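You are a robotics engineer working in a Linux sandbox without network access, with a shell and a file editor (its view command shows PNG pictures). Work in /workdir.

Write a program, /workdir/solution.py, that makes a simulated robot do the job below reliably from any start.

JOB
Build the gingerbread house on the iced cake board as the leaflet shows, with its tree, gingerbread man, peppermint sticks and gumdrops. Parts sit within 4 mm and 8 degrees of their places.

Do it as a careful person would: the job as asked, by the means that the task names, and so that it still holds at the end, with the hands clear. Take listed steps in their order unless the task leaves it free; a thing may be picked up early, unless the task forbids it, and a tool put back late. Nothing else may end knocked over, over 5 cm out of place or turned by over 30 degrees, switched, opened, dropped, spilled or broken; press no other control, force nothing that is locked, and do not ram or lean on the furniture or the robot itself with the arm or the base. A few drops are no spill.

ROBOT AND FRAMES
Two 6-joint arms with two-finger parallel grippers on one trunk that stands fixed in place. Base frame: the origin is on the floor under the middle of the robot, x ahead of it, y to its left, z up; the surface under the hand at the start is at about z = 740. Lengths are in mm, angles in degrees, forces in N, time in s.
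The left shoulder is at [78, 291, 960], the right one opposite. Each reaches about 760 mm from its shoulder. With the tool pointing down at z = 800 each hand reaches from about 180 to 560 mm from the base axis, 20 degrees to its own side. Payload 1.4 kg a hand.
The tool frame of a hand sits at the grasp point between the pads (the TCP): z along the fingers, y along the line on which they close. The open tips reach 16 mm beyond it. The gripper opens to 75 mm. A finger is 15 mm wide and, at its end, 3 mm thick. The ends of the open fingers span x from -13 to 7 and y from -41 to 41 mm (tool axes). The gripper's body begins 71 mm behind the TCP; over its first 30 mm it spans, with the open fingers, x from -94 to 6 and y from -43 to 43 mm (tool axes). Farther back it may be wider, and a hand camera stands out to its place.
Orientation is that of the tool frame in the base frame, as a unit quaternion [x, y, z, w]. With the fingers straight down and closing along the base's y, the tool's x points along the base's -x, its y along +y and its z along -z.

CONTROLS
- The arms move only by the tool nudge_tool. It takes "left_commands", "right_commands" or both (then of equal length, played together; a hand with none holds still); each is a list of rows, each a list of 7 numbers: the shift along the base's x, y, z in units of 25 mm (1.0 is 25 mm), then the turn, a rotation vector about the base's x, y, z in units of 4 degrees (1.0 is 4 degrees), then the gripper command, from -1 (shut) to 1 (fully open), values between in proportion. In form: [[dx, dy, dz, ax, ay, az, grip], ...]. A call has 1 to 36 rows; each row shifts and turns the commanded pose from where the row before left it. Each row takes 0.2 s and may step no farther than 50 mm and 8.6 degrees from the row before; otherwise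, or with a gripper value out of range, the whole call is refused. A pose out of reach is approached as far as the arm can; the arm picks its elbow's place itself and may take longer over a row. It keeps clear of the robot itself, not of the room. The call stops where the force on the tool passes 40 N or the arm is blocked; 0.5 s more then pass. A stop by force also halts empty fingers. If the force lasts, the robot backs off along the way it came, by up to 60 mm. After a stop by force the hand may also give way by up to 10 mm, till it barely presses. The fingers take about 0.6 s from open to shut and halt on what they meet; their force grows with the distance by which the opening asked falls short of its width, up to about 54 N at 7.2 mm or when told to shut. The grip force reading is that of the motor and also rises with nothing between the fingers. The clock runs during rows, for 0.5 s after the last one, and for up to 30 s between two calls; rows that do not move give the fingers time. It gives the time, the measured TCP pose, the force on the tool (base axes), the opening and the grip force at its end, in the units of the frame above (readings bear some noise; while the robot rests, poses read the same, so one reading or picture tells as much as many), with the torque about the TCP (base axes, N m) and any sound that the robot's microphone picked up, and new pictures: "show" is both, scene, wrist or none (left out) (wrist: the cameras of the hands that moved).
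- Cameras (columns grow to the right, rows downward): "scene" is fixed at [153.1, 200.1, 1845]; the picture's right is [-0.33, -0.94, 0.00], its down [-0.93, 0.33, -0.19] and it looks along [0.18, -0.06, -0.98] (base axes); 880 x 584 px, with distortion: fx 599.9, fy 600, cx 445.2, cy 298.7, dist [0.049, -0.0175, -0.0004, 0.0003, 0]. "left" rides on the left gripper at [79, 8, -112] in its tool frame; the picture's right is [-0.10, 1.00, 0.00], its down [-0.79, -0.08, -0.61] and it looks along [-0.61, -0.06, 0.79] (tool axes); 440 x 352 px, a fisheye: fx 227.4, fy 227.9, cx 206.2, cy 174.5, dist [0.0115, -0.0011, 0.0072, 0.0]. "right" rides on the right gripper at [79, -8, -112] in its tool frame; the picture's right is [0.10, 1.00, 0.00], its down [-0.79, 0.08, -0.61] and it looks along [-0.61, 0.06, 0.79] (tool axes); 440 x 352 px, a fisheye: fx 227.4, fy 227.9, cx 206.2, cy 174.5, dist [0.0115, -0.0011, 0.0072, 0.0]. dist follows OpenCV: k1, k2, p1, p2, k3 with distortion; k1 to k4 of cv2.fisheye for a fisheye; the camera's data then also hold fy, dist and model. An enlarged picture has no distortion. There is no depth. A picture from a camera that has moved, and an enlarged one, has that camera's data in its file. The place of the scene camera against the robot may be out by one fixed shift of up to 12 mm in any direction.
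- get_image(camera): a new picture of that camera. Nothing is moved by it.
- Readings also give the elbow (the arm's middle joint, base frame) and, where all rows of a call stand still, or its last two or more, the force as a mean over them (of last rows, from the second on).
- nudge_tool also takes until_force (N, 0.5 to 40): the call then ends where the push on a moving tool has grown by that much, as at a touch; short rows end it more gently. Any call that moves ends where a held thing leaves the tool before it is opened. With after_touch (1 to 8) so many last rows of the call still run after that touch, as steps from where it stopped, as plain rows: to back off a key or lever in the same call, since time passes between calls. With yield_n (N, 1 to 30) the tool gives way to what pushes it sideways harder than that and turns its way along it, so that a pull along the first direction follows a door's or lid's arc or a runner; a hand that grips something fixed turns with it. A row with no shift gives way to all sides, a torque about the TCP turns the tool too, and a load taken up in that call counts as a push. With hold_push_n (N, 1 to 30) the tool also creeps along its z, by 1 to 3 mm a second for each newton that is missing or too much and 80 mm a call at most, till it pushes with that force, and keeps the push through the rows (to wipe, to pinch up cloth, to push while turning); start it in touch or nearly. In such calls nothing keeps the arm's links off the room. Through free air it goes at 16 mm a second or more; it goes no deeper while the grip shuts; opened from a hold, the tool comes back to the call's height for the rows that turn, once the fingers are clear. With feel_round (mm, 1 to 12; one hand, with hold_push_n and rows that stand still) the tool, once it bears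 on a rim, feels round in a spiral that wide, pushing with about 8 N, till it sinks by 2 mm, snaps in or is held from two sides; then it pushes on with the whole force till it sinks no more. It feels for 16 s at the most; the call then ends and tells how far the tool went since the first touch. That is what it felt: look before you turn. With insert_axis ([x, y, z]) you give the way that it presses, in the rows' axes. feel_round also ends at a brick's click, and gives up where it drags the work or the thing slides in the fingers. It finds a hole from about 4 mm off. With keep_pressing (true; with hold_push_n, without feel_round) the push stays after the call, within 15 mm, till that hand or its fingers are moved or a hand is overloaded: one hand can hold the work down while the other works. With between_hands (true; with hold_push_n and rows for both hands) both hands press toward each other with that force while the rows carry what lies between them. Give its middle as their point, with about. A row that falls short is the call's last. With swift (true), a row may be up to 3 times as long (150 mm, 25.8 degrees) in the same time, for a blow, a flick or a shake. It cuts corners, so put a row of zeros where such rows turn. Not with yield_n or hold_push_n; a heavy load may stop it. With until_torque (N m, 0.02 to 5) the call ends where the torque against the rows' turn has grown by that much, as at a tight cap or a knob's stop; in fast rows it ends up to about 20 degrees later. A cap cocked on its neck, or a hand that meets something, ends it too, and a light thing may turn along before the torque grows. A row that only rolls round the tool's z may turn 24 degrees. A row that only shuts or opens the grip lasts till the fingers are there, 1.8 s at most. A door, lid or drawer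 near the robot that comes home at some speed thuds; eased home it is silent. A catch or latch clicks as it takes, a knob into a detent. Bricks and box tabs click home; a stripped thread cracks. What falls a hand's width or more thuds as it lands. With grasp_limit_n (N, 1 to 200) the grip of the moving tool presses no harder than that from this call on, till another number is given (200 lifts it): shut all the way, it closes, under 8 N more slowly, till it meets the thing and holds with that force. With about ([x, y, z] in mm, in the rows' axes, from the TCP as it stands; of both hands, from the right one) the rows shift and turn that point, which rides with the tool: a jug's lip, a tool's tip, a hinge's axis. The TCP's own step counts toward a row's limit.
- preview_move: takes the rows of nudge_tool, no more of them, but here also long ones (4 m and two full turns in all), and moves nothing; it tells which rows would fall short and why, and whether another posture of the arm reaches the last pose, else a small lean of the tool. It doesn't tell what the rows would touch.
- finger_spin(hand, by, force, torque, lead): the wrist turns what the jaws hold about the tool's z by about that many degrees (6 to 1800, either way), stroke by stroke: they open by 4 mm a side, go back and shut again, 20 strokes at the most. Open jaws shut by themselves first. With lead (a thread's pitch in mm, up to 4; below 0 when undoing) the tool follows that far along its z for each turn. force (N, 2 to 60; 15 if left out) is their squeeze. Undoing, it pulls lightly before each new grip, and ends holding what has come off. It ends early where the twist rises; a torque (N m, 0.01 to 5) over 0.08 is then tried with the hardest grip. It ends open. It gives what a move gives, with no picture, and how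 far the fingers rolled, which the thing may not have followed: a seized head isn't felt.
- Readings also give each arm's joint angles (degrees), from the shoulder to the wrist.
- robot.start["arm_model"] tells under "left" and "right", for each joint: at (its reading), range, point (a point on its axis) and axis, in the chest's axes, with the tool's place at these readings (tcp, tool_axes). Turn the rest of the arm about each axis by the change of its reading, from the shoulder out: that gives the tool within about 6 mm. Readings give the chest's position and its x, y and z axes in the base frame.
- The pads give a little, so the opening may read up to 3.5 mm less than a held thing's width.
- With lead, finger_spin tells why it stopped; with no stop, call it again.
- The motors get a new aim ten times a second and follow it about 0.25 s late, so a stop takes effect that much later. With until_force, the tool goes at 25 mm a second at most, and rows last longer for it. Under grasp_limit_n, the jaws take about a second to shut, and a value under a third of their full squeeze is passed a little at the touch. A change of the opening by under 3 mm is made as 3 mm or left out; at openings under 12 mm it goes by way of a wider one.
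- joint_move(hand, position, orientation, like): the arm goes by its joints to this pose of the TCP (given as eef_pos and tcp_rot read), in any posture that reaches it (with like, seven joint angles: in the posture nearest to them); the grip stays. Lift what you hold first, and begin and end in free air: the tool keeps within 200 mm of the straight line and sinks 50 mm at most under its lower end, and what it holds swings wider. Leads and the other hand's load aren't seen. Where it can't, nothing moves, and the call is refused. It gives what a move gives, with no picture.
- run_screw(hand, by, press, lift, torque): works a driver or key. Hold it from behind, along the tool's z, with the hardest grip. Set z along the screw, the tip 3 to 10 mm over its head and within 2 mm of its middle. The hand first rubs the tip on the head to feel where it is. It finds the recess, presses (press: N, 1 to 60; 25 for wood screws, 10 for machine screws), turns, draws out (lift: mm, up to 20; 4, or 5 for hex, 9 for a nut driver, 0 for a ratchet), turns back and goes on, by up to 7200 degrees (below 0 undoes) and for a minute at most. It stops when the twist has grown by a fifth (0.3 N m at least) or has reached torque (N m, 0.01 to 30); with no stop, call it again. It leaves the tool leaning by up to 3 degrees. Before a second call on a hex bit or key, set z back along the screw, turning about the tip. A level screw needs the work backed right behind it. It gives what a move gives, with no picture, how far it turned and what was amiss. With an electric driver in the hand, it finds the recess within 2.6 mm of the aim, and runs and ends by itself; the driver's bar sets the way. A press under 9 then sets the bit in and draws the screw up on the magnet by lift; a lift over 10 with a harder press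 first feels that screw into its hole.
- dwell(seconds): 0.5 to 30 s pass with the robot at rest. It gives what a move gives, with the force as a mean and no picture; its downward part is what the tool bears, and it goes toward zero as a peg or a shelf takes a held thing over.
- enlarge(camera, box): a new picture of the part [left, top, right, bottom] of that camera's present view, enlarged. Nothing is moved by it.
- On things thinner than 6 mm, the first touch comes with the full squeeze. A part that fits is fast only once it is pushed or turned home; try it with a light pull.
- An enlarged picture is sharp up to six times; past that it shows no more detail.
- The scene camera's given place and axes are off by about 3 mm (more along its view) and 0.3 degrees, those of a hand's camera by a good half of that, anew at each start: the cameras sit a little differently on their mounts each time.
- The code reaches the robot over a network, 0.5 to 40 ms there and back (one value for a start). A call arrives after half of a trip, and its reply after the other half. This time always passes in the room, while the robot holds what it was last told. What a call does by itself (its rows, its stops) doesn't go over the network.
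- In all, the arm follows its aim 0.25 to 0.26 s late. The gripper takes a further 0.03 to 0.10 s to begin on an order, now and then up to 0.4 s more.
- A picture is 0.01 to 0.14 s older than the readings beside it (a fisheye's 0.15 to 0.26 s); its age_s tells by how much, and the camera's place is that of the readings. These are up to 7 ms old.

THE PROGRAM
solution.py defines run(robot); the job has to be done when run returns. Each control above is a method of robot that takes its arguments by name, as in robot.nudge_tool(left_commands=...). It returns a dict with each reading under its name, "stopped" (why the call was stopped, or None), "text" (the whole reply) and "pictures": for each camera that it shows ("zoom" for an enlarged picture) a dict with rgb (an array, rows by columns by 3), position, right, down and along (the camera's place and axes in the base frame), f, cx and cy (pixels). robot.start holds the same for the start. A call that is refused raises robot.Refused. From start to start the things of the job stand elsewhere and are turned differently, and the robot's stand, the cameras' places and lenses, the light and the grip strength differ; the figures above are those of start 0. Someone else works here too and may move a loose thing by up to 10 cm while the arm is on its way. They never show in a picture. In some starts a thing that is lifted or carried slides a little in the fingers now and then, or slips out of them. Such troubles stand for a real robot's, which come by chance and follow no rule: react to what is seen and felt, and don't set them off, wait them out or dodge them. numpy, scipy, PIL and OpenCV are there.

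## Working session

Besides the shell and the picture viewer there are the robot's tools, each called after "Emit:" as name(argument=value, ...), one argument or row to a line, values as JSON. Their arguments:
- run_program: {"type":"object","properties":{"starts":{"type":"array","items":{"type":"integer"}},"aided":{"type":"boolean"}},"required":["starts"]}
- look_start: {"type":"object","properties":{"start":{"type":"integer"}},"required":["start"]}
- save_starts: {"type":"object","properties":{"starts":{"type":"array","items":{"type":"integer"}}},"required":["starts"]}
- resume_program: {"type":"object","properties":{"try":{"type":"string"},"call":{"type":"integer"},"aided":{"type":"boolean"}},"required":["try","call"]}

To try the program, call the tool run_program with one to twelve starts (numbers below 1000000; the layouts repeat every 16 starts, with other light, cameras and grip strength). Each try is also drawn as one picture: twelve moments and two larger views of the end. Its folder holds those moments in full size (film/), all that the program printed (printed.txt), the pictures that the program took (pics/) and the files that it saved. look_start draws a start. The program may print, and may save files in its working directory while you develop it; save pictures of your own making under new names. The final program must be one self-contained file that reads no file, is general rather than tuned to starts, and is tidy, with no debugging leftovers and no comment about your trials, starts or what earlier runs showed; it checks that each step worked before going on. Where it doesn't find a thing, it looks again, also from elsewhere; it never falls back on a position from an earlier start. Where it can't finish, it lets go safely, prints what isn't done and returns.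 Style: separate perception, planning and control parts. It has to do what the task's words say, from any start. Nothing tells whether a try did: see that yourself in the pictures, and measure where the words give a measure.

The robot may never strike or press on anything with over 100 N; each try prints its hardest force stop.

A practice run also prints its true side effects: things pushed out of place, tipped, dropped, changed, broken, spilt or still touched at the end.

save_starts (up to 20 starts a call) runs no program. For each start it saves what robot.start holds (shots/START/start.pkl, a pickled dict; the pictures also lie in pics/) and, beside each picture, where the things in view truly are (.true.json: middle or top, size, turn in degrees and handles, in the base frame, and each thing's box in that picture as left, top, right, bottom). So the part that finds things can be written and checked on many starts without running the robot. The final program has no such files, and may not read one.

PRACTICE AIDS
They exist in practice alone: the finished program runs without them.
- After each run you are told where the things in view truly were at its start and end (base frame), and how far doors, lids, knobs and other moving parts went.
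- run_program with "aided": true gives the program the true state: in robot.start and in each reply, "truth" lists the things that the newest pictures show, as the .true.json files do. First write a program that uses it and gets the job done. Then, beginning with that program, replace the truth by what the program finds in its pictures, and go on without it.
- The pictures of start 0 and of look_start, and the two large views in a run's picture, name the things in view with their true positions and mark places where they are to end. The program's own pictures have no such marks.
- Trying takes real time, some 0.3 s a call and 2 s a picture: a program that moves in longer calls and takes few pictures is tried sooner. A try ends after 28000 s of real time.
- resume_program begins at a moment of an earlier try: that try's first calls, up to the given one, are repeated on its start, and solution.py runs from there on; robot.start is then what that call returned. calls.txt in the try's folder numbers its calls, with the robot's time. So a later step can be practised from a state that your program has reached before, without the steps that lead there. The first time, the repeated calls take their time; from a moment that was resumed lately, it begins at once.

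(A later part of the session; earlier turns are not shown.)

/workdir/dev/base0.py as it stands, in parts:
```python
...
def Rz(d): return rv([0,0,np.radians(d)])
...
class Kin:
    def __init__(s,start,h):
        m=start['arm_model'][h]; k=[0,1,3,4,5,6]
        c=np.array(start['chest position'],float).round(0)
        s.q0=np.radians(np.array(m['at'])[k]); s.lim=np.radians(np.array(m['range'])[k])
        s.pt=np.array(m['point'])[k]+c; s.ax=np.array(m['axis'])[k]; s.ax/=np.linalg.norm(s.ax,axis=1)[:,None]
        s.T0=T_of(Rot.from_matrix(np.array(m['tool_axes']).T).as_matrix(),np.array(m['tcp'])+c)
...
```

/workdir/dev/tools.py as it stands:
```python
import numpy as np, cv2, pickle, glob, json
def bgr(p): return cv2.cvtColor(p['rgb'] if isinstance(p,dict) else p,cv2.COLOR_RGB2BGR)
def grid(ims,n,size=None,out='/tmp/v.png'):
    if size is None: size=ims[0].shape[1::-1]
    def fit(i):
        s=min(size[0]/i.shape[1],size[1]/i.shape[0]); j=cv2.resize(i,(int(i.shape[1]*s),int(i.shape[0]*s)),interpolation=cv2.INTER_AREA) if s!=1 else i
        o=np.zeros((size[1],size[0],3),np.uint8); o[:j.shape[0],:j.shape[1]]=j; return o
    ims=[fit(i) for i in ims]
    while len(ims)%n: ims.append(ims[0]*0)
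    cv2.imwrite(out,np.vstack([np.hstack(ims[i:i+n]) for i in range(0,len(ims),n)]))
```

View /tmp/v.png

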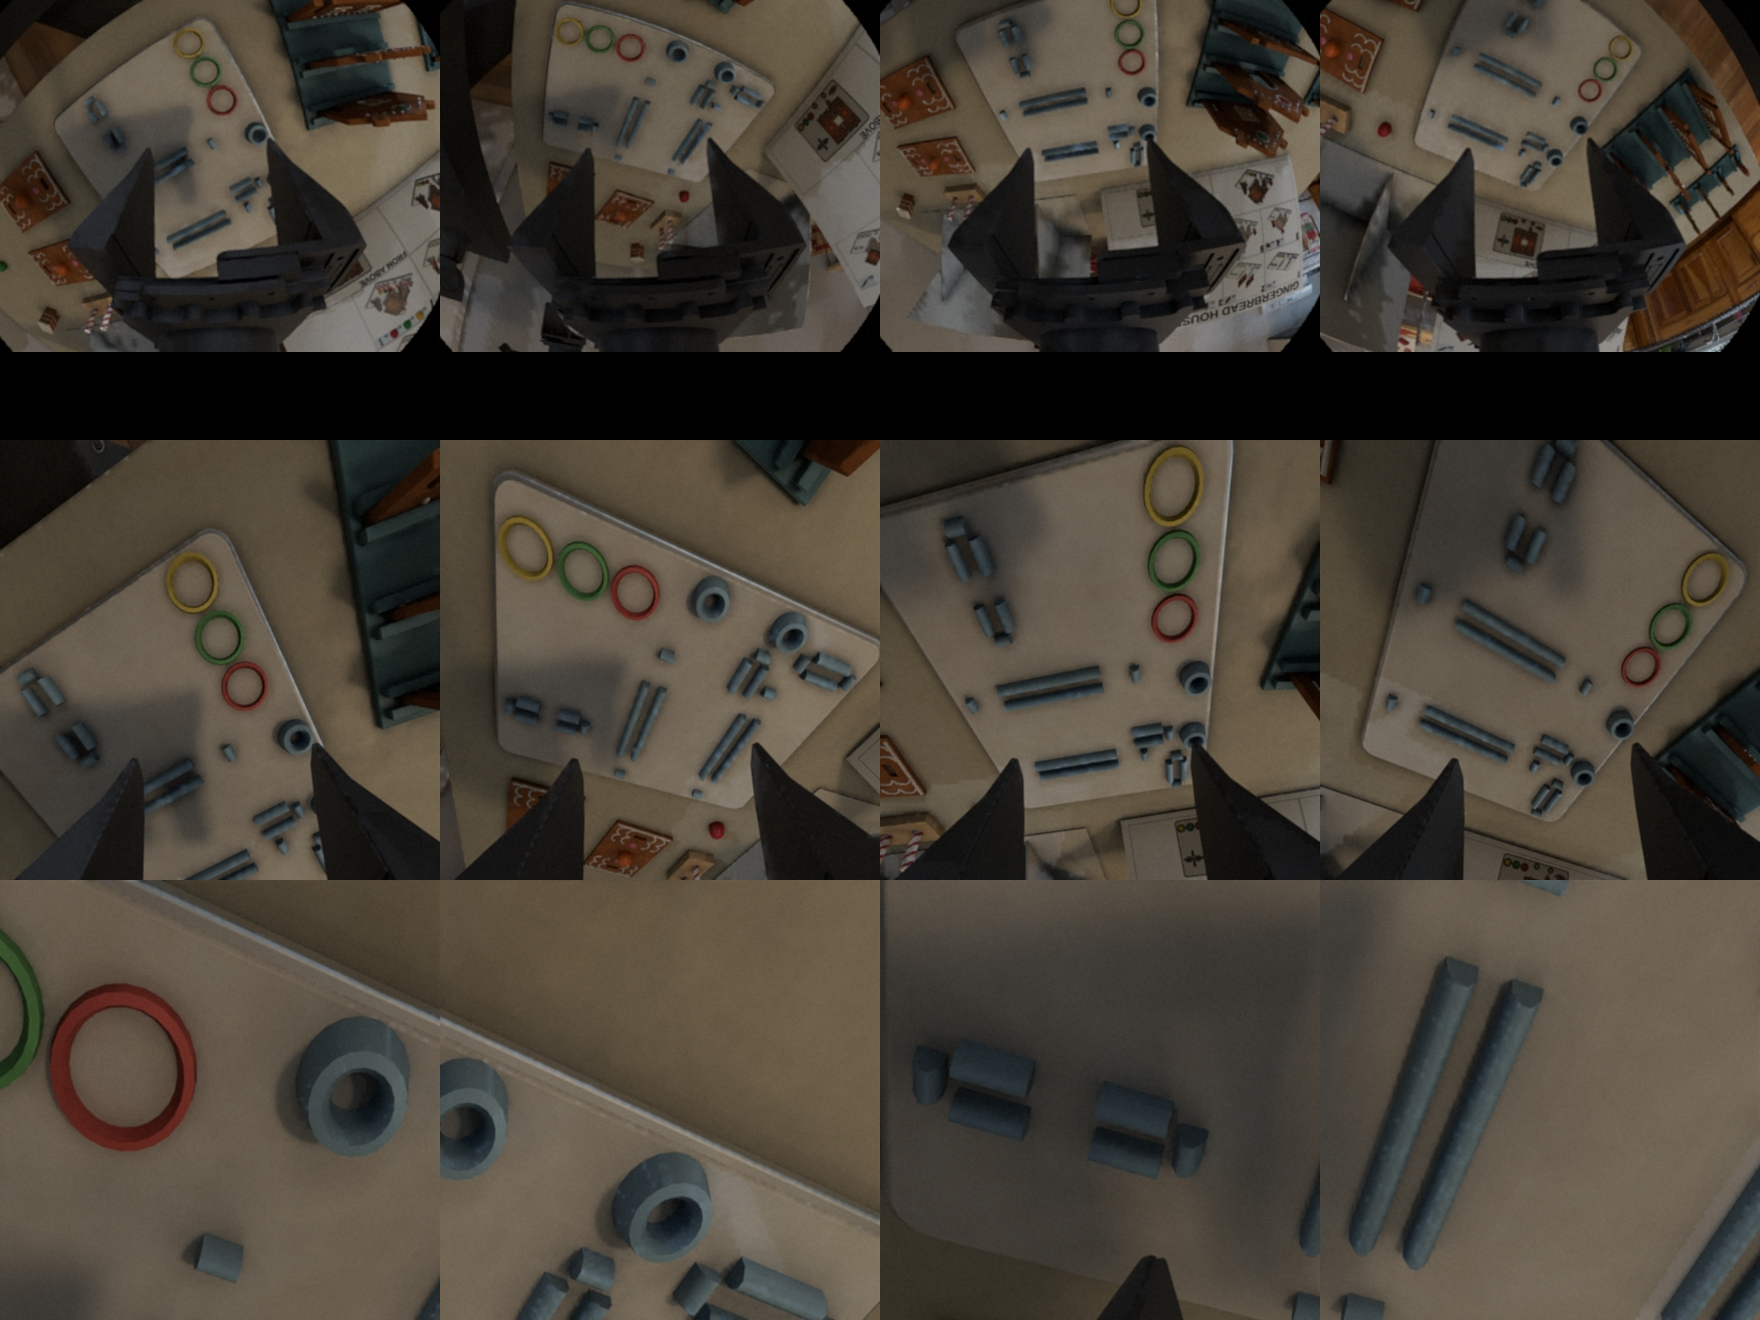

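```bash
cd /workdir/dev; ls -l --time-style=full-iso ../runs/005_start*/zooms.pkl ../runs/005_start*/solution.py | cut -c30-; cat >> tools.py <<'EOF'
def rectify(z,O,U,V,ur,vr,s=4,gain=1.5,gridstep=10):
    us=np.arange(ur[0],ur[1],1/s); vs=np.arange(vr[1],vr[0],-1/s)
    P=np.array(O)+us[None,:,None]*np.array(U)+vs[:,None,None]*np.array(V)-z['position']
    x=P@z['right']/(P@z['along'])*z['f']+z['cx']; y=P@z['down']/(P@z['along'])*z['f']+z['cy']
    im=cv2.remap(bgr(z),x.astype('f4'),y.astype('f4'),cv2.INTER_CUBIC)
    im=np.clip(im*gain,0,255).astype('u1'); g=im.copy()
    if gridstep:
      for u in range(int(np.ceil(ur[0]/gridstep))*gridstep,int(ur[1]),gridstep):
        c=int(round((u-ur[0])*s)); cv2.line(g,(c,0),(c,g.shape[0]),(255,255,0) if u%50 else (0,0,255),1)
        if u%20==0 or s>5: cv2.putText(im,str(u),(c-8,10),0,0.38,(255,255,255),1); cv2.putText(g,str(u),(c-8,10),0,0.38,(255,255,255),1)
      for v in range(int(np.ceil(vr[0]/gridstep))*gridstep,int(vr[1]),gridstep):
        c=int(round((vr[1]-v)*s)); cv2.line(g,(0,c),(g.shape[1],c),(255,255,0) if v%50 else (0,0,255),1)
        if v%20==0 or s>5: cv2.putText(im,str(v),(0,c+4),0,0.38,(255,255,255),1); cv2.putText(g,str(v),(0,c+4),0,0.38,(255,255,255),1)
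    return cv2.addWeighted(im,0.7,g,0.3,0)
EOF
python3 -c "
from tools import *
from base0 import *
o,t=pickle.load(open('../runs/005_start6/zooms.pkl','rb'))
b=t[0]; R=Rz(b['yaw'])
cv2.imwrite('/tmp/v.png',rectify(o[1][1],[*b['centre'][:2],750],R[:,0],R[:,1],(-150,150),(-120,120),4.5))
"
```

```text
3143 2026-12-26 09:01:47.206856791 +0000 ../runs/005_start13/solution.py
6053 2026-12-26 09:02:09.754489875 +0000 ../runs/005_start13/zooms.pkl
3143 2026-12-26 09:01:45.646588612 +0000 ../runs/005_start5/solution.py
4484 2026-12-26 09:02:12.474489752 +0000 ../runs/005_start5/zooms.pkl
3143 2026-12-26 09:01:48.388144837 +0000 ../runs/005_start6/solution.py
6053 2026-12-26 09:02:09.738489875 +0000 ../runs/005_start6/zooms.pkl
```

View /tmp/v.png

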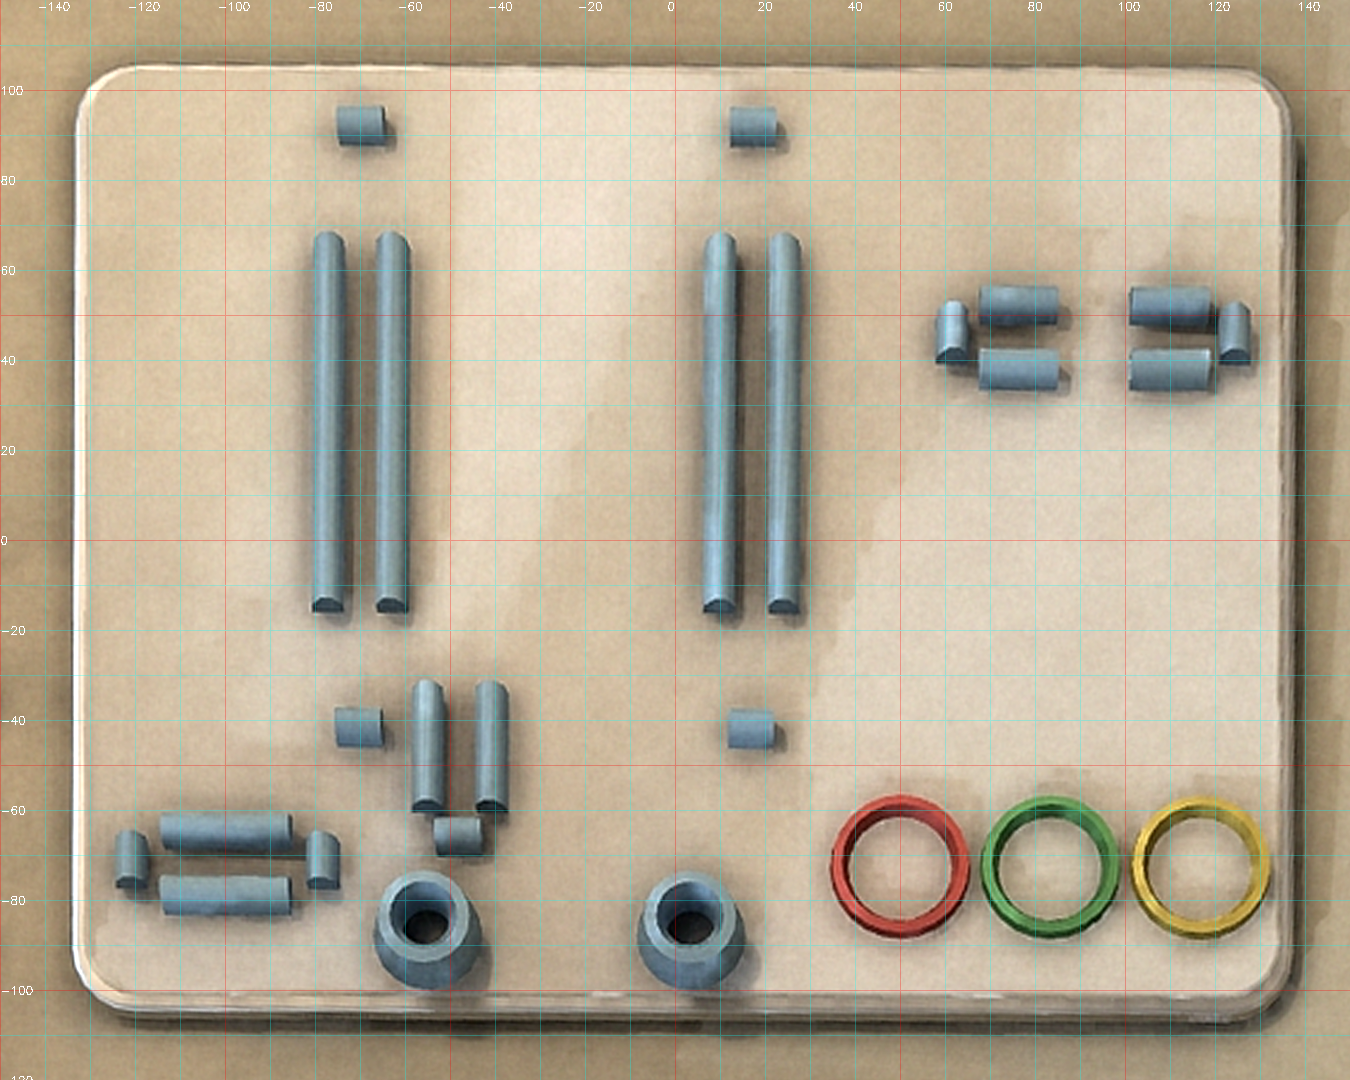

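```bash
cd /workdir/dev
python3 -c "
from tools import *
from base0 import *
ims=[]
for run,items in [(5,[(1,2),(1,6),(3,2),(3,5),(4,3),(8,7),(11,10),(10,9)])]:
  o,t=pickle.load(open(f'../runs/005_start{run}/zooms.pkl','rb'))
  for k,i in items:
    b=t[i]; R=Rz(b['yaw']); O=np.array([*b['centre'][:2],748.])-3*R[:,1]
    w=b['size'][0]/2+14
    ims.append(rectify(o[k][1],O,R[:,0],[0,0,1],(-w,w),(-8,b['size'][2]+10),4 if w>60 else 5.2,gain=1.3))
grid(ims,4,(570,520))
"
```

```text
(no output)
```

View /tmp/v.png

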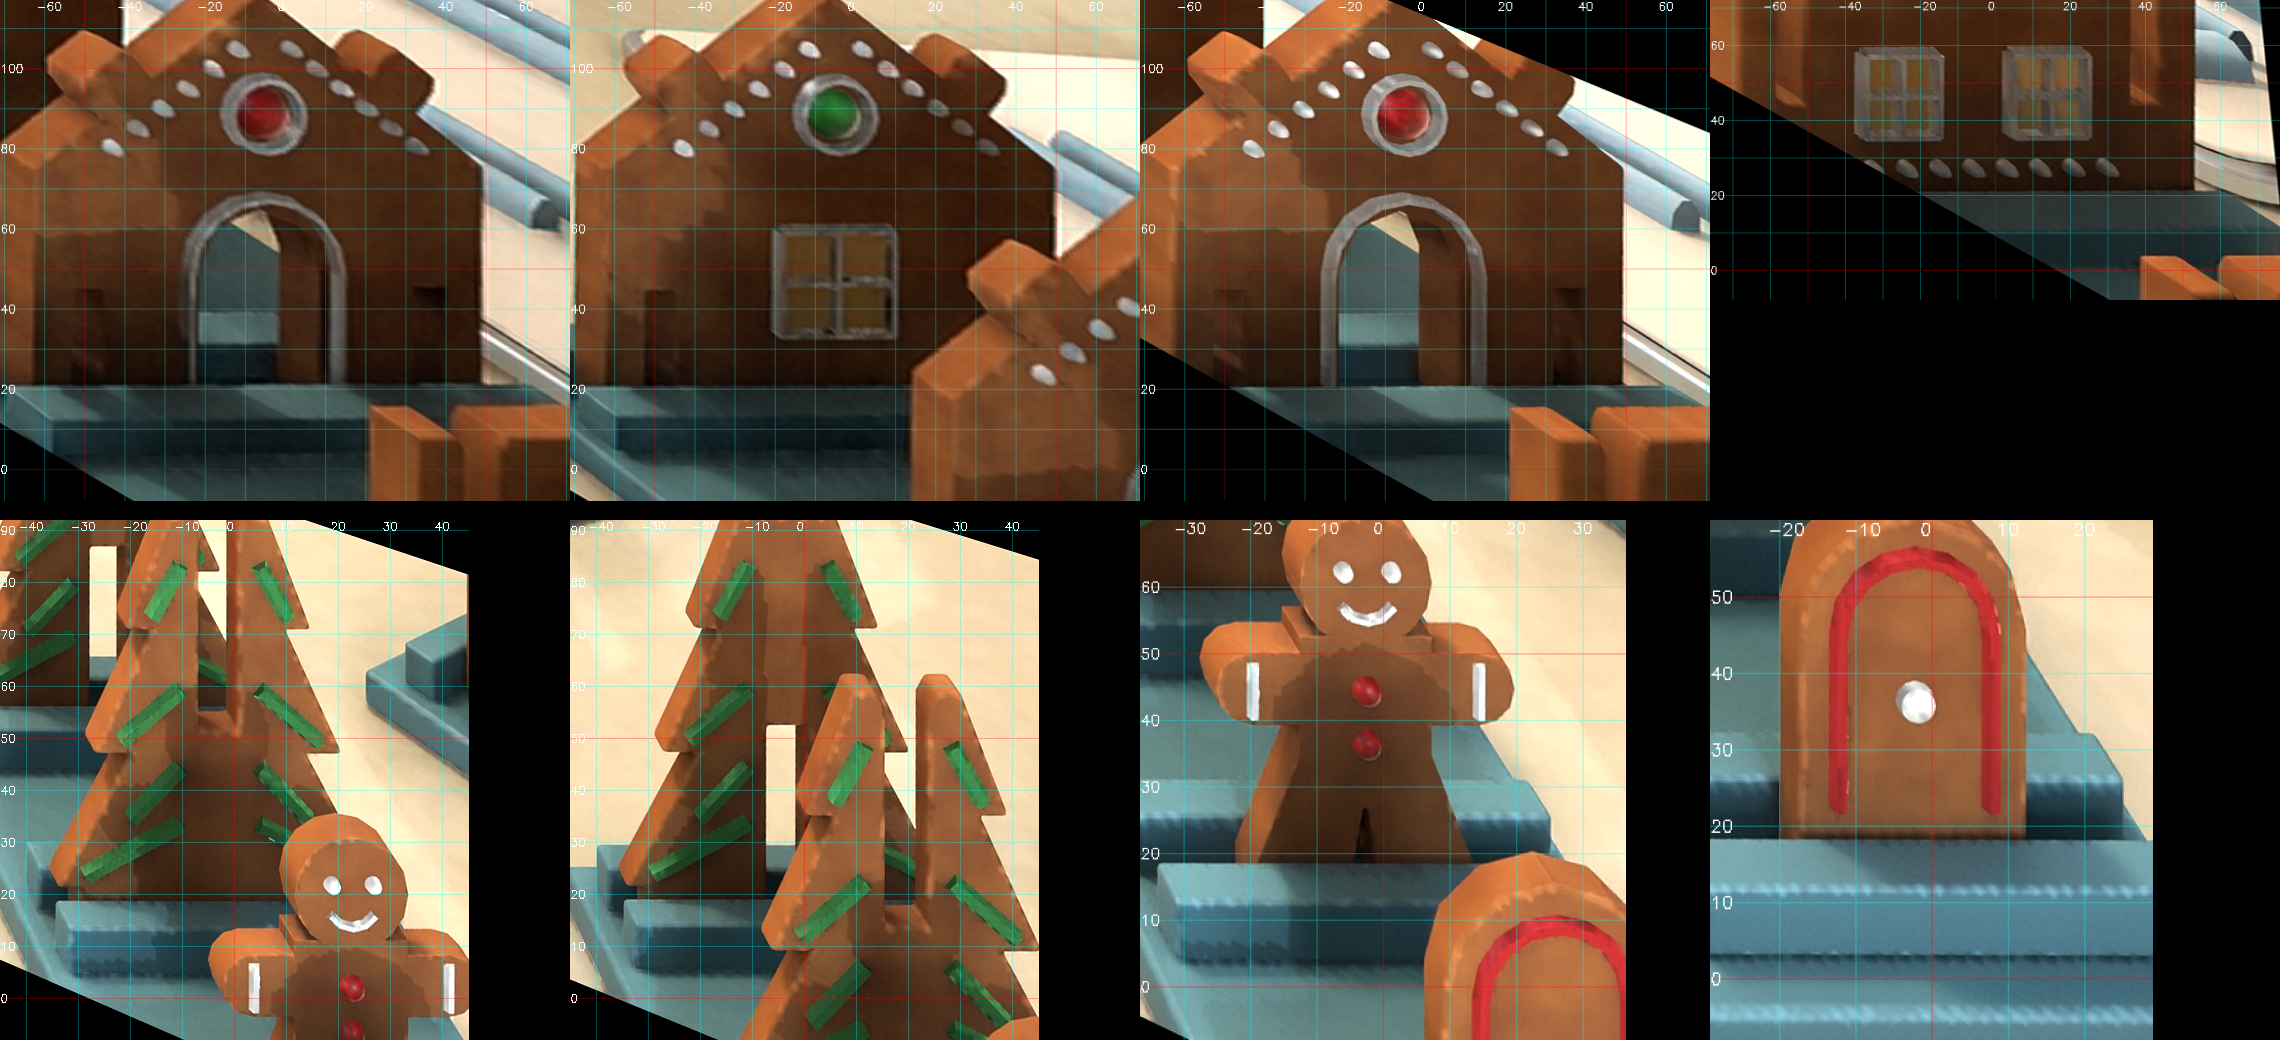

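```bash
mkdir -p /workdir/dev/src && cd /workdir/dev/src && cat > a_geometry.py <<'EOF'
import cv2
import numpy as np
from scipy.spatial.transform import Rotation

# ======================================================================================
# Geometry: poses (4 x 4, mm) and meshes
# ======================================================================================

X, Y, Z = np.eye(3)


def unit(v):
    v = np.asarray(v, float)
    return v / np.maximum(np.linalg.norm(v, axis=-1, keepdims=True), 1e-12)


def rot_exp(w):
    return cv2.Rodrigues(np.asarray(w, float))[0]


def rot_log(R):
    return Rotation.from_matrix(R[:3, :3]).as_rotvec()


def pose(R=np.eye(3), p=(0, 0, 0)):
    T = np.eye(4)
    T[:3, :3], T[:3, 3] = R, p
    return T


def shift(x=0.0, y=0.0, z=0.0):
    return pose(p=(x, y, z))


def turn(axis, degrees):
    return pose(rot_exp(axis * np.radians(degrees)))


def inverse(T):
    return pose(T[:3, :3].T, -T[:3, :3].T @ T[:3, 3])


def apply(T, points):
    return np.asarray(points, float) @ T[:3, :3].T + T[:3, 3]


def twist_pose(v):
    return pose(rot_exp(v[3:]), v[:3])


def pose_twist(T):
    return np.r_[T[:3, 3], rot_log(T)]


def gap_between(A, B):
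    """Distance (mm) and angle (degrees) between two poses."""
    return np.linalg.norm(A[:3, 3] - B[:3, 3]), np.degrees(np.linalg.norm(rot_log(inverse(A) @ B)))


def yaw_of(T):
    return np.degrees(np.arctan2(T[1, 0], T[0, 0]))


def triangulate(outline):
    """Ear clipping of a counter-clockwise outline; gives triples of indices."""
    def left_of(a, b, c):
        return (b[0] - a[0]) * (c[1] - a[1]) - (b[1] - a[1]) * (c[0] - a[0])

    rest, triples = list(range(len(outline))), []
    while len(rest) > 3:
        for k in range(len(rest)):
            ear = rest[k - 2], rest[k - 1], rest[k]
            a, b, c = (outline[i] for i in ear)
            inside = (min(left_of(a, b, outline[i]), left_of(b, c, outline[i]), left_of(c, a, outline[i])) > -1e-9
                      for i in rest if i not in ear)
            if left_of(a, b, c) > 1e-9 and not any(inside):
                break
        triples.append(ear)
        rest.remove(ear[1])
    return triples + [tuple(rest)]


class Mesh:
    """Closed surfaces as outward triangles with a material each, and their convex edges."""

    def __init__(self, triangles, material, edges=None):
        self.triangles = np.asarray(triangles, float)
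        self.material = np.broadcast_to(material, len(self.triangles))
        self.ends, self.sides, self.edge_material = edges or self._convex_edges()

    def _convex_edges(self):
        t = self.triangles
        normals = unit(np.cross(t[:, 1] - t[:, 0], t[:, 2] - t[:, 0]))
        keys = [[tuple(p) for p in triangle] for triangle in np.round(t, 3) + 0.0]
        owner = {(k[j - 1], k[j]): i for i, k in enumerate(keys) for j in range(3)}
        found = [((a, b), (normals[i], normals[owner[b, a]]), self.material[i]) for (a, b), i in owner.items()
                 if a < b and (b, a) in owner and np.cross(normals[i], normals[owner[b, a]]) @ unit(np.subtract(b, a)) > 0.01]
        return tuple(np.array(column) for column in zip(*found))

    def moved(self, T):
        return Mesh(apply(T, self.triangles), self.material,
                    (apply(T, self.ends), self.sides @ T[:3, :3].T, self.edge_material))

    def __add__(self, other):
        def both(name):
            return np.concatenate([getattr(self, name), getattr(other, name)])
        return Mesh(both("triangles"), both("material"), (both("ends"), both("sides"), both("edge_material")))


def joined(meshes):
    return sum(meshes[1:], meshes[0])


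def prism(outline, low, high, material):
    """An outline in x and y, drawn out along z."""
    outline = np.asarray(outline, float)
    if cv2.contourArea(outline.astype(np.float32), oriented=True) < 0:
        outline = outline[::-1]
    under, over = (np.c_[outline, np.full(len(outline), z)] for z in (low, high))
    triangles = []
    for a, b, c in triangulate(outline):
        triangles += [over[[a, b, c]], under[[c, b, a]]]
    for i in range(len(outline)):
        triangles += [[under[i - 1], under[i], over[i]], [under[i - 1], over[i], over[i - 1]]]
    return Mesh(triangles, material)


def plate(outline, thickness, material):
    """An outline in x and z, drawn out evenly along y."""
    return prism(outline, -thickness / 2, thickness / 2, material).moved(turn(X, 90))


def block(low, high, material):
    corners = [(low[0], low[1]), (high[0], low[1]), (high[0], high[1]), (low[0], high[1])]
    return prism(corners, low[2], high[2], material)


def lathe(profile, material, sides=16):
    """A closed counter-clockwise profile of (radius, z), turned about z."""
    angles = np.arange(sides) * 2 * np.pi / sides
    rings = [np.c_[r * np.cos(angles), r * np.sin(angles), np.full(sides, z)] for r, z in profile]
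    triangles = np.array([t for k in range(len(rings)) for i in range(sides) for t in (
        [rings[k - 1][i - 1], rings[k - 1][i], rings[k][i]], [rings[k - 1][i - 1], rings[k][i], rings[k][i - 1]])])
    area = np.linalg.norm(np.cross(triangles[:, 1] - triangles[:, 0], triangles[:, 2] - triangles[:, 0]), axis=1)
    return Mesh(triangles[area > 1e-6], material)


def mirrored(half):
    """A whole outline from its half with x >= 0."""
    return list(half) + [(-x, z) for x, z in half[::-1] if x > 1e-6]


def arc(x, z, radius, first, last, count):
    return [(x + radius * np.cos(a), z + radius * np.sin(a)) for a in np.radians(np.linspace(first, last, count))]
EOF
cat > c_vision.py <<'EOF'
from a_geometry import *
from b_kit import *

# ======================================================================================
# Perception: pictures, and fitting the outlines of known shapes to them
# ======================================================================================


class Body:
    """A frame whose pose is estimated, relative to its parent; it may carry a mesh."""

    def __init__(self, name, local, mesh=None, parent=None):
        self.name, self.local, self.mesh, self.parent = name, local, mesh, parent

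    @property
    def world(self):
        return self.parent.world @ self.local if self.parent else self.local

    def chain(self):
        return [self] + (self.parent.chain() if self.parent else [])

    def attach(self, parent):
        self.local = inverse(parent.world) @ self.world if parent else self.world
        self.parent = parent


class View:
    """One picture, as chroma, with its lens and the Body of the camera that took it."""

    def __init__(self, picture, camera):
        self.camera = camera
        self.rgb = np.asarray(picture["rgb"])
        self.size = np.array(self.rgb.shape[1::-1])
        self.f = np.array([picture["f"], picture.get("fy", picture["f"])])
        self.centre = np.array([picture["cx"], picture["cy"]])
        self.model, self.dist = picture.get("model"), picture.get("dist")
        logs = np.log(cv2.GaussianBlur(self.rgb.astype(np.float32), (0, 0), 0.8) + DARK_LEVEL)
        self.chroma = np.dstack([logs[..., 0] - logs[..., 1], logs[..., 1] - logs[..., 2], logs.mean(axis=2)])

    def pixels(self, points):
        """Where points in the camera's frame show; nan for those behind it."""
        xy = points[..., :2] / np.where(points[..., 2:] > 1e-3, points[..., 2:], np.nan)
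        r = np.maximum(np.linalg.norm(xy, axis=-1, keepdims=True), 1e-9)
        if self.model == "fisheye":
            angle = np.arctan(r)
            xy = xy / r * angle * np.polyval([*self.dist[::-1], 1], angle ** 2)
        elif self.model:
            xy = np.where(r < 1.2, xy * (1 + self.dist[0] * r ** 2 + self.dist[1] * r ** 4), np.nan)
        return xy * self.f + self.centre

    def holds(self, pixels, border=2):
        inside = np.all((pixels > border) & (pixels < self.size - 1 - border), axis=-1)
        if self.model == "fisheye":
            inside &= np.linalg.norm(pixels - self.centre, axis=-1) < FISHEYE_RADIUS
        return inside

    def sample(self, pixels, image=None):
        grid = np.nan_to_num(pixels, nan=-9.0).astype(np.float32)
        return cv2.remap(self.chroma if image is None else image, grid, None, cv2.INTER_LINEAR,
                         borderMode=cv2.BORDER_REPLICATE)


class Sight:
    """Casts rays from a camera at a set of bodies."""

    def __init__(self, camera, bodies):
        to_camera = inverse(camera.world)
        t = np.concatenate([apply(to_camera @ b.world, b.mesh.triangles) for b in bodies])
        material = np.concatenate([b.mesh.material for b in bodies])
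        owner = np.concatenate([np.full(len(b.mesh.material), i) for i, b in enumerate(bodies)])
        normal = np.cross(t[:, 1] - t[:, 0], t[:, 2] - t[:, 0])
        level = np.sum(normal * t[:, 0], axis=1)
        front = (level < -1e-6) & (t[:, :, 2].max(axis=1) > 0)
        t, self.normal, self.level = t[front], normal[front], level[front]
        self.material, self.owner = material[front], owner[front]
        self.walls = [np.cross(t[:, k], t[:, k - 1]).astype(np.float32) for k in range(3)]

    def cast(self, rays):
        """Distance, material and body index of what each unit ray meets first."""
        narrow = rays.astype(np.float32)
        hit = narrow @ self.walls[0].T >= 0
        for wall in self.walls[1:]:
            hit &= narrow @ wall.T >= 0
        ray, face = np.nonzero(hit)
        depth = self.level[face] / np.sum(self.normal[face] * rays[ray], axis=1)
        order = np.argsort(-depth)
        distance, material, owner = np.full(len(rays), 1e5), np.full(len(rays), TABLE), np.full(len(rays), -1)
        ray, face = ray[order], face[order]
        distance[ray], material[ray], owner[ray] = depth[order], self.material[face], self.owner[face]
        return distance, material, owner


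class Outline:
    """Points on the visible outline of one body in one view, and the edges found for them."""

    def __init__(self, view, body, sight, spacing):
        self.view, self.body, mesh = view, body, body.mesh
        T = inverse(view.camera.world) @ body.world
        eye = inverse(T)[:3, 3]
        facing = np.sum(mesh.sides * (eye - mesh.ends[:, :1]), axis=2) > 0
        edges = np.nonzero(facing[:, 0] != facing[:, 1])[0]
        a, b = apply(T, mesh.ends[edges, 0]), apply(T, mesh.ends[edges, 1])
        length = np.linalg.norm(unit(a) - unit(b), axis=1) * view.f[0] / spacing
        marks = np.arange(0.5, length.sum())
        k = np.searchsorted(np.cumsum(length), marks)
        part = ((np.cumsum(length)[k] - marks) / length[k])[:, None]
        points = a[k] * part + b[k] * (1 - part)
        inside = view.holds(view.pixels(points), 4)
        points, k = points[inside], k[inside]
        out = unit(np.cross(points, (b - a)[k]))
        out *= np.sign(np.sum(out * (mesh.sides[edges[k]].sum(axis=1) @ T[:3, :3].T), axis=1))[:, None]
        rays, reach, pixel = unit(points), np.linalg.norm(points, axis=1), 1 / view.f[0]
        free = sight.cast(unit(rays + 0.3 * pixel * out))[0] > reach - 1.5
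        _, within, _ = sight.cast(unit(rays - 2 * pixel * out))
        _, beyond, _ = sight.cast(unit(rays + 3 * pixel * out))
        step = CHROMA[within] - CHROMA[beyond]
        keep = free & (within == mesh.edge_material[edges[k]]) & TRACKED[within] & (beyond != UNSURE)
        keep &= np.linalg.norm(step, axis=1) > LEAST_STEP
        self.points, self.step = apply(inverse(T), points[keep]), step[keep]
        self.rays, self.out = rays[keep], out[keep]
        self.planes, self.weight = self.out, np.zeros(len(self.out))

    def search(self, reach):
        """Looks across each point, up to reach pixels, for the expected step in colour."""
        if not len(self.points):
            return
        pixel, width = 1 / self.view.f[0], 3
        offsets = np.arange(-reach - width, reach + width + 1.0)
        rays = self.rays[:, None] + offsets[None, :, None] * pixel * self.out[:, None]
        along = np.cross(self.rays, self.out)[:, None] * pixel
        colour = sum(self.view.sample(self.view.pixels(rays + s * along)) for s in (-1.5, 0, 1.5)) / 3
        profile = np.einsum("ntc,nc->nt", colour, self.step / np.sum(self.step ** 2, axis=1, keepdims=True))
        kernel = np.r_[0.7, 1, 0.8, 0, -0.8, -1, -0.7][None] / 2.5
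        drop = cv2.filter2D(profile, -1, kernel)[:, width:-width]
        offsets = offsets[width:-width]
        peak = (drop[:, 1:-1] >= drop[:, :-2]) & (drop[:, 1:-1] > drop[:, 2:])
        merit = peak * np.minimum(drop[:, 1:-1], 0.6) * np.exp(-0.5 * (offsets[1:-1] / reach) ** 2)
        n, best = np.arange(len(drop)), merit.argmax(axis=1) + 1
        before, at, after = drop[n, best - 1], drop[n, best], drop[n, best + 1]
        found = offsets[best] + np.clip((before - after) / (2 * (before - 2 * at + after) - 1e-9), -0.5, 0.5)
        self.planes = self.out - (found * pixel)[:, None] * self.rays
        self.weight = np.clip((at - 0.15) / 0.25, 0, 1) * (merit[n, best - 1] > 0)

    def misses(self):
        """How far (pixels) each point lies outside the edge found for it."""
        points = apply(inverse(self.view.camera.world) @ self.body.world, self.points)
        return np.sum(self.planes * unit(points), axis=1) * self.view.f[0]

    def slopes(self, frame):
        """Change of the misses with a small motion of the body in the given frame's axes."""
        camera = self.view.camera.world
        points = apply(self.body.world, self.points)
        scale = self.view.f[0] / np.linalg.norm(points - camera[:3, 3], axis=1)
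        normals = self.planes @ camera[:3, :3].T @ frame[:3, :3]
        return np.c_[normals, np.cross(apply(inverse(frame), points), normals)] * scale[:, None]


class Fit:
    """Adjusts the poses of the free bodies till the outlines of the watched ones match the views.

    free maps a Body to the spread (mm and degrees, in its own axes) of its present pose.
    """

    def __init__(self, views, watched, others, free, reaches=(12, 6, 3)):
        self.free = list(free)
        self.start = [b.local.copy() for b in self.free]
        spread = np.concatenate([np.r_[s[:3], np.radians(s[3:])] for s in map(np.array, free.values())])
        self.prior = np.diag(1 / np.maximum(spread, 1e-6) ** 2)
        bodies = [b for b in dict.fromkeys([*watched, *others]) if b.mesh]
        for reach in reaches:
            sights = {camera: Sight(camera, bodies) for camera in {v.camera for v in views}}
            self.outlines = [Outline(v, b, sights[v.camera], 5 if reach < 8 else 8) for v in views for b in watched]
            self.outlines = [o for o in self.outlines if len(o.points)]
            for outline in self.outlines:
                outline.search(reach)
            for scale in np.maximum(np.array([0.6, 0.35, 0.2, 0.15]) * reach, 0.8):
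                self._step(scale)

    def _step(self, scale):
        offset = np.concatenate([pose_twist(inverse(T) @ b.local) for T, b in zip(self.start, self.free)])
        self.information, pull = self.prior.copy(), self.prior @ offset
        for outline in self.outlines:
            miss = outline.misses()
            weight = outline.weight / (1 + (miss / scale) ** 2) ** 2 / EDGE_NOISE ** 2
            slopes = np.zeros((len(miss), len(offset)))
            for i, body in enumerate(self.free):
                sign = (body in outline.body.chain()) - (body in outline.view.camera.chain())
                if sign:
                    slopes[:, 6 * i:6 * i + 6] = sign * outline.slopes(body.world)
            self.information += slopes.T @ (slopes * weight[:, None])
            pull += slopes.T @ (weight * miss)
        for body, change in zip(self.free, -np.linalg.solve(self.information, pull).reshape(-1, 6)):
            body.local = body.local @ twist_pose(change)

    def covariance(self, body):
        i = 6 * self.free.index(body)
        return np.linalg.inv(self.information)[i:i + 6, i:i + 6]

    def support(self, body, camera=None, tolerance=1.8):
        """How many outline points of the body lie on an edge, and their share of all its points."""
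        chosen = [o for o in self.outlines if o.body is body and camera in (None, o.view.camera)]
        good = sum(int(np.sum((o.weight > 0.3) & (np.abs(o.misses()) < tolerance))) for o in chosen)
        return good, good / max(sum(len(o.points) for o in chosen), 1)
EOF
cat > b_kit.py <<'EOF'
from a_geometry import *

# ======================================================================================
# The kit: colours, shapes, and the places that the leaflet gives the parts
# ======================================================================================

TABLE, ICING, BLUE, BROWN, TEAL, RED, GREEN, YELLOW, ORANGE, WOOD, CANDY, SNOW, HAND, UNSURE = range(14)
# ln(red / green), ln(green / blue) and a faint part of the log brightness; only differences count.
CHROMA = np.array([(0.15, 0.36, 0), (0.15, 0.18, 0), (-0.12, 0.0, 0), (0.62, 0.62, 0), (-0.3, 0.0, 0),
                   (1.0, 0.15, 0), (-0.45, 0.6, 0), (0.25, 1.0, 0), (0.9, 1.0, 0), (0.3, 0.5, 0),
                   (0.5, 0.15, 0), (0.12, 0.15, 0), (0.0, 0.0, 0), (0.0, 0.0, 0)])
TRACKED = ~np.isin(np.arange(14), (TABLE, HAND, UNSURE, ICING))
DARK_LEVEL = 5.0
LEAST_STEP = 0.17
EDGE_NOISE = 2.0
FISHEYE_RADIUS = 235

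TABLE_Z = 740.0
BOARD_TOP = 10.0


def bead(x, y, length, yaw):
    section = mirrored([(3.5, 0), (3.5, 4), (2.4, 6.8), (0, 8)])
    return plate(section, length, BLUE).moved(shift(x, y) @ turn(Z, yaw + 90))


def board_pieces():
    beads = [(x + s, 25, 80, 90) for x in (-70, 18) for s in (-7, 7)]
    beads += [(x, 25 + s, 10, 0) for x in (-70, 18) for s in (-66.5, 66.5)]
    beads += [(-48 + s, -47, 26, 90) for s in (-7, 7)] + [(-48, -66.5, 10, 0)]
    beads += [(-99.5, -72.5 + s, 29, 0) for s in (-7, 7)] + [(-99.5 + s, -72.5, 10, 90) for s in (-21, 21)]
    beads += [(93 + a, 45 + s, 18, 0) for a in (-17, 17) for s in (-7, 7)] + [(93 + s, 45, 10, 90) for s in (-31.5, 31.5)]
    pieces = [bead(*b) for b in beads]
    pieces += [lathe([(12, 0), (10, 14), (7.5, 14), (5.75, 10), (5.75, 0)], BLUE).moved(shift(x, -88)) for x in (-55, 3.5)]
    pieces += [lathe([(15.5, 0), (15, 3.5), (13, 3.5), (12, 0)], colour, 20).moved(shift(x, -73))
               for x, colour in ((50, RED), (83.5, GREEN), (117, YELLOW))]
    corners = [p for (sx, sy), a in zip(((1, 1), (-1, 1), (-1, -1), (1, -1)), (0, 90, 180, 270))
               for p in arc(121 * sx, 91 * sy, 14, a, a + 90, 4)]
    return pieces + [prism(corners, -BOARD_TOP, 0, ICING)]
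EOF
cd ..; cat > dbg.py <<'EOF'
import sys; sys.path.insert(0,'/workdir/dev/src')
from tools import *
from c_vision import *
def cam_pose(p): return pose(Rotation.from_matrix(np.array([p['right'],p['down'],p['along']]).T).as_matrix(),p['position'])
def draw(fit,view,gain=1.6,s=2):
    im=np.clip(bgr(view.rgb)*gain,0,255).astype('u1'); im=cv2.resize(im,None,fx=s,fy=s,interpolation=cv2.INTER_CUBIC)
    for o in fit.outlines:
        if o.view is not view: continue
        px=view.pixels(apply(inverse(view.camera.world)@o.body.world,o.points)); m=o.misses()
        for p,mi,w in zip(px,m,o.weight):
            if np.isfinite(p).all():
                cv2.circle(im,tuple(np.round(((p+0.5)*s-0.5)*16).astype(int)),int(12*s),(0,255,0) if w>0.3 and abs(mi)<1.8 else (0,0,255),-1,cv2.LINE_AA,4)
    return im
EOF
cat > /tmp/t1.py <<'EOF'
import sys; sys.path.insert(0,'/workdir/dev')
from dbg import *
import time
board=Body('board',np.eye(4),joined(board_pieces()))
print(len(board.mesh.triangles),len(board.mesh.ends))
v,t=pickle.load(open('../runs/006_start1/views.pkl','rb'))
board.local=shift(*t[0]['centre'][:2],750)@turn(Z,t[0]['yaw'])
ims=[]
for x in v:
    C=cam_pose(x['p']); cam=Body('c',C.copy())
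    V=View(x['p'],cam); t0=time.time()
    f=Fit([V],[board],[],{cam:(5,5,5,3,3,3)},(20,14,8,5,3))
    print(time.time()-t0,f.support(board)); ims.append(draw(f,V,s=1))
    Vs=[View(z,cam) for z in x['zs']]
    f=Fit(Vs,[board],[],{cam:(5,5,5,3,3,3)},(12,6,3))
    d=pose_twist(inverse(C)@cam.local); print(f.support(board),d[:3].round(1),np.degrees(d[3:]).round(2))
    ims.append(draw(f,Vs[1],s=1));ims.append(draw(f,Vs[5],s=1))
grid(ims,3,(440,440))
EOF
python3 /tmp/t1.py
```

```text
1364 981
0.0725712776184082 (269, 0.7556179775280899)
(1066, 0.7291381668946648) [3.7 3.6 2.9] [2.07 0.9  0.41]
0.04027748107910156 (278, 0.936026936026936)
(1863, 0.8096479791395046) [0.7 0.1 0.3] [ 2.93 -0.92 -0.72]
0.03958535194396973 (237, 0.915057915057915)
(1682, 0.771559633027523) [0.7 1.8 4.7] [2.62 1.49 2.25]
0.035431861877441406 (245, 0.8781362007168458)
(1558, 0.7813440320962889) [-0.6 -3.2  4.7] [-0.3   1.49  2.07]
```

View /tmp/v.png

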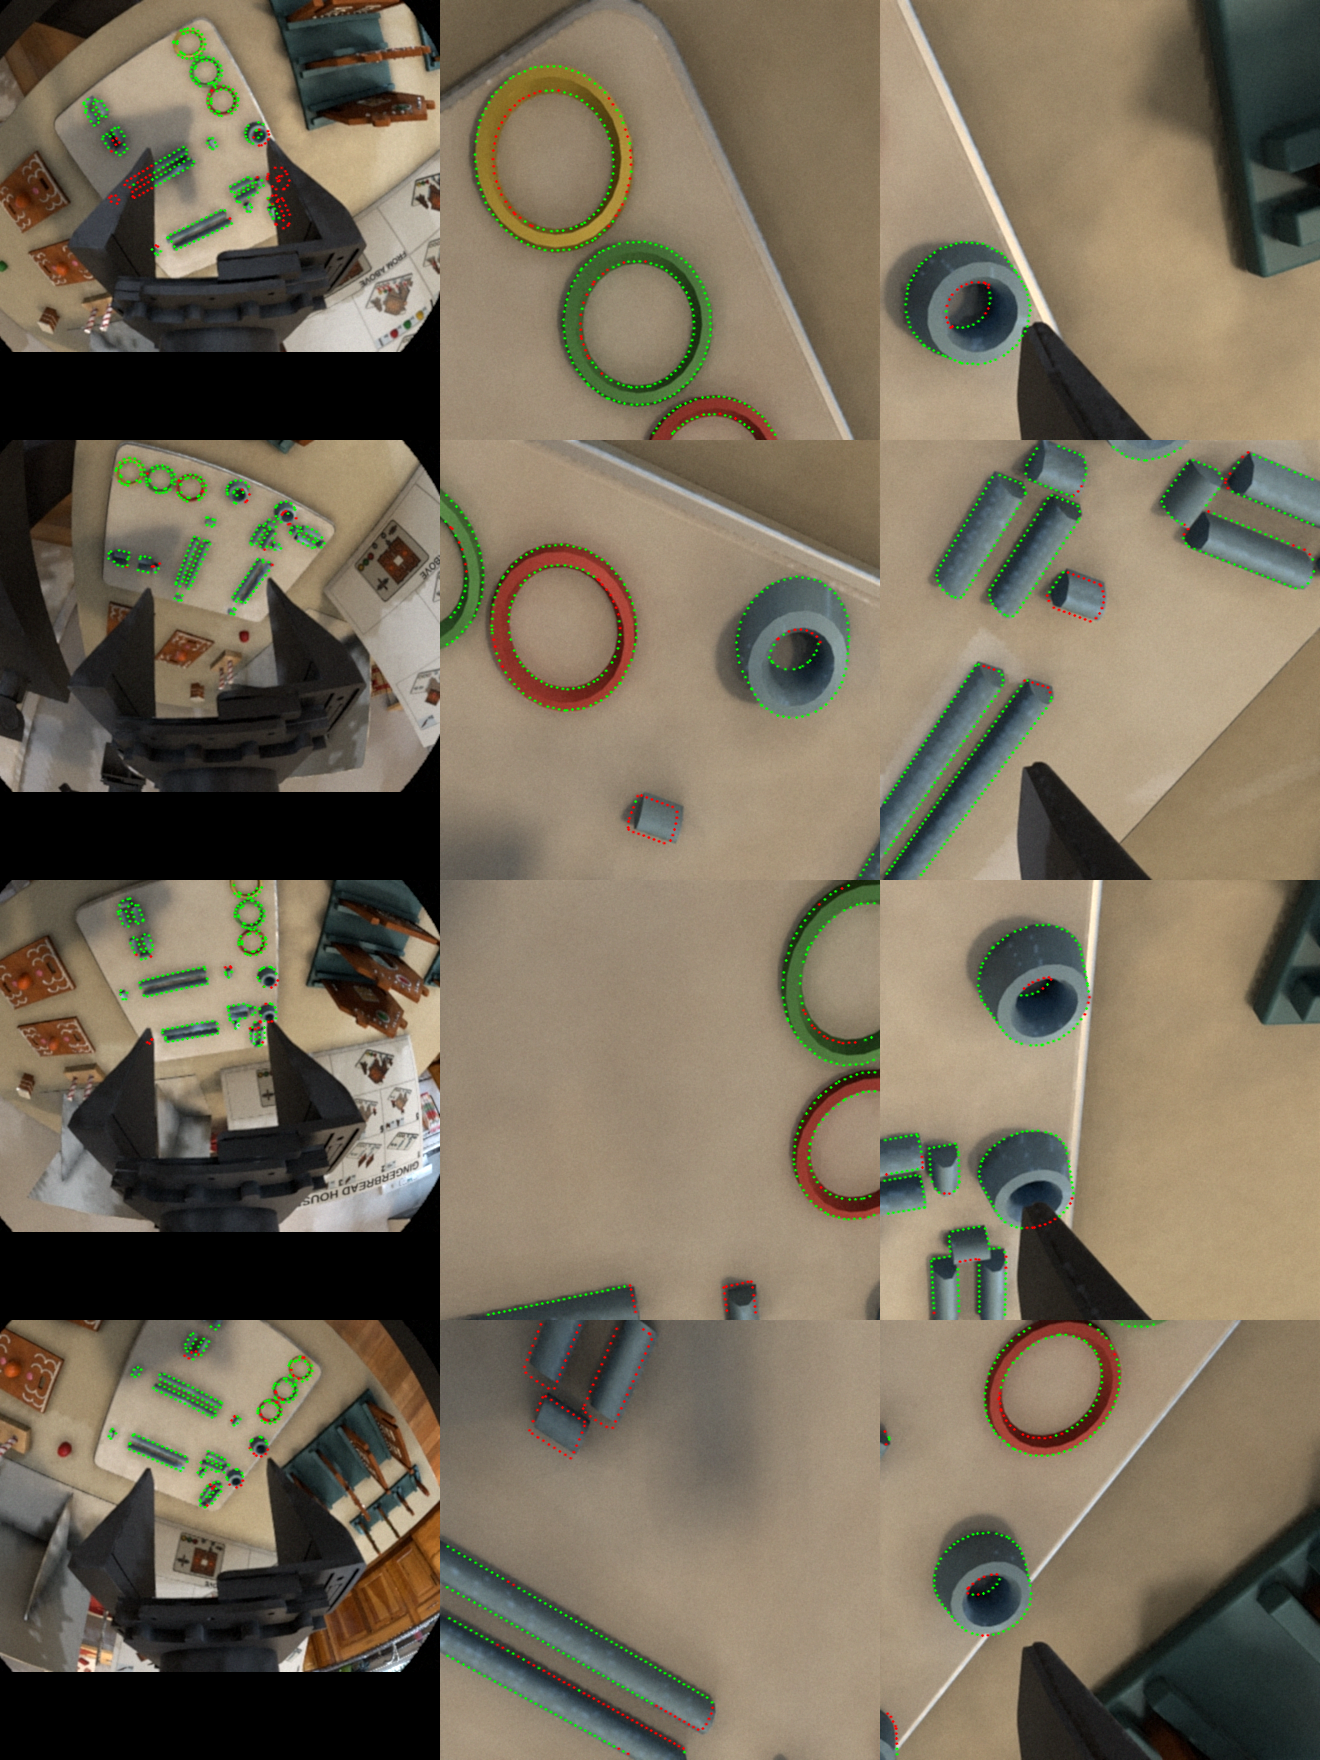

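```bash
cd /workdir/dev
cat > /tmp/t2.py <<'EOF'
import sys; sys.path.insert(0,'/workdir/dev')
from dbg import *
board=Body('board',np.eye(4),joined(board_pieces()))
ims=[]
for run in (6,13,5):
    o,t=pickle.load(open(f'../runs/005_start{run}/zooms.pkl','rb'))
    board.local=shift(*t[0]['centre'][:2],750)@turn(Z,t[0]['yaw'])
    C=cam_pose(o[1][1]); cam=Body('c',C.copy())
    f=Fit([View(o[1][1],cam)],[board],[],{cam:(10,10,10,.2,.2,.2),board:(.1,.1,0,0,0,.3)},(40,30,20,14,8,5,3))
    print(run,f.support(board),(cam.local-C)[:3,3],np.degrees(rot_log(inverse(C)@cam.local)))
    for k in o: o[k][1].update(position=cam.local[:3,3],right=cam.local[:3,0],down=cam.local[:3,1],along=cam.local[:3,2])
    pickle.dump((o,t),open(f'/workdir/dev/z{run}.pkl','wb'))
o,t=pickle.load(open('z6.pkl','rb'))
def top(k,i,z,ur,vr,s):
    b=t[i]; R=turn(Z,b['yaw'])[:3,:3]; return rectify(o[k][1],[*b['centre'][:2],z],R[:,0],R[:,1],ur,vr,s,1.5)
ims=[top(5,4,746,(-50,50),(-75,75),4.6),top(13,12,756,(-35,70),(-30,30),5.1),top(12,11,787,(-35,35),(-35,35),6),top(6,5,748,(-85,85),(-85,60),3.3),top(11,10,748,(-50,50),(-80,80),4.4)]
o,t=pickle.load(open('z5.pkl','rb'))
b=t[11]; R=turn(Z,b['yaw'])[:3,:3]
ims.append(rectify(o[12][1],np.array([*b['centre'][:2],740])+13*R[:,1],R[:,0],Z,(-35,35),(-10,65),8,1.3))
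grid(ims,3,(565,710))
EOF
python3 /tmp/t2.py
```

```text
6 (751, 0.9306071871127634) [-3.34032524  0.53769502  4.46958975] [ 0.08967095  0.03815985 -0.01684292]
13 (294, 0.4867549668874172) [-6.36700701e+00  1.82490004e+01  7.34875652e-03] [-0.02174057  0.07373082  0.06119944]
5 (400, 0.7920792079207921) [-4.37215415  7.94892472 -4.27954289] [-0.07640887  0.10133806 -0.06159032]
```

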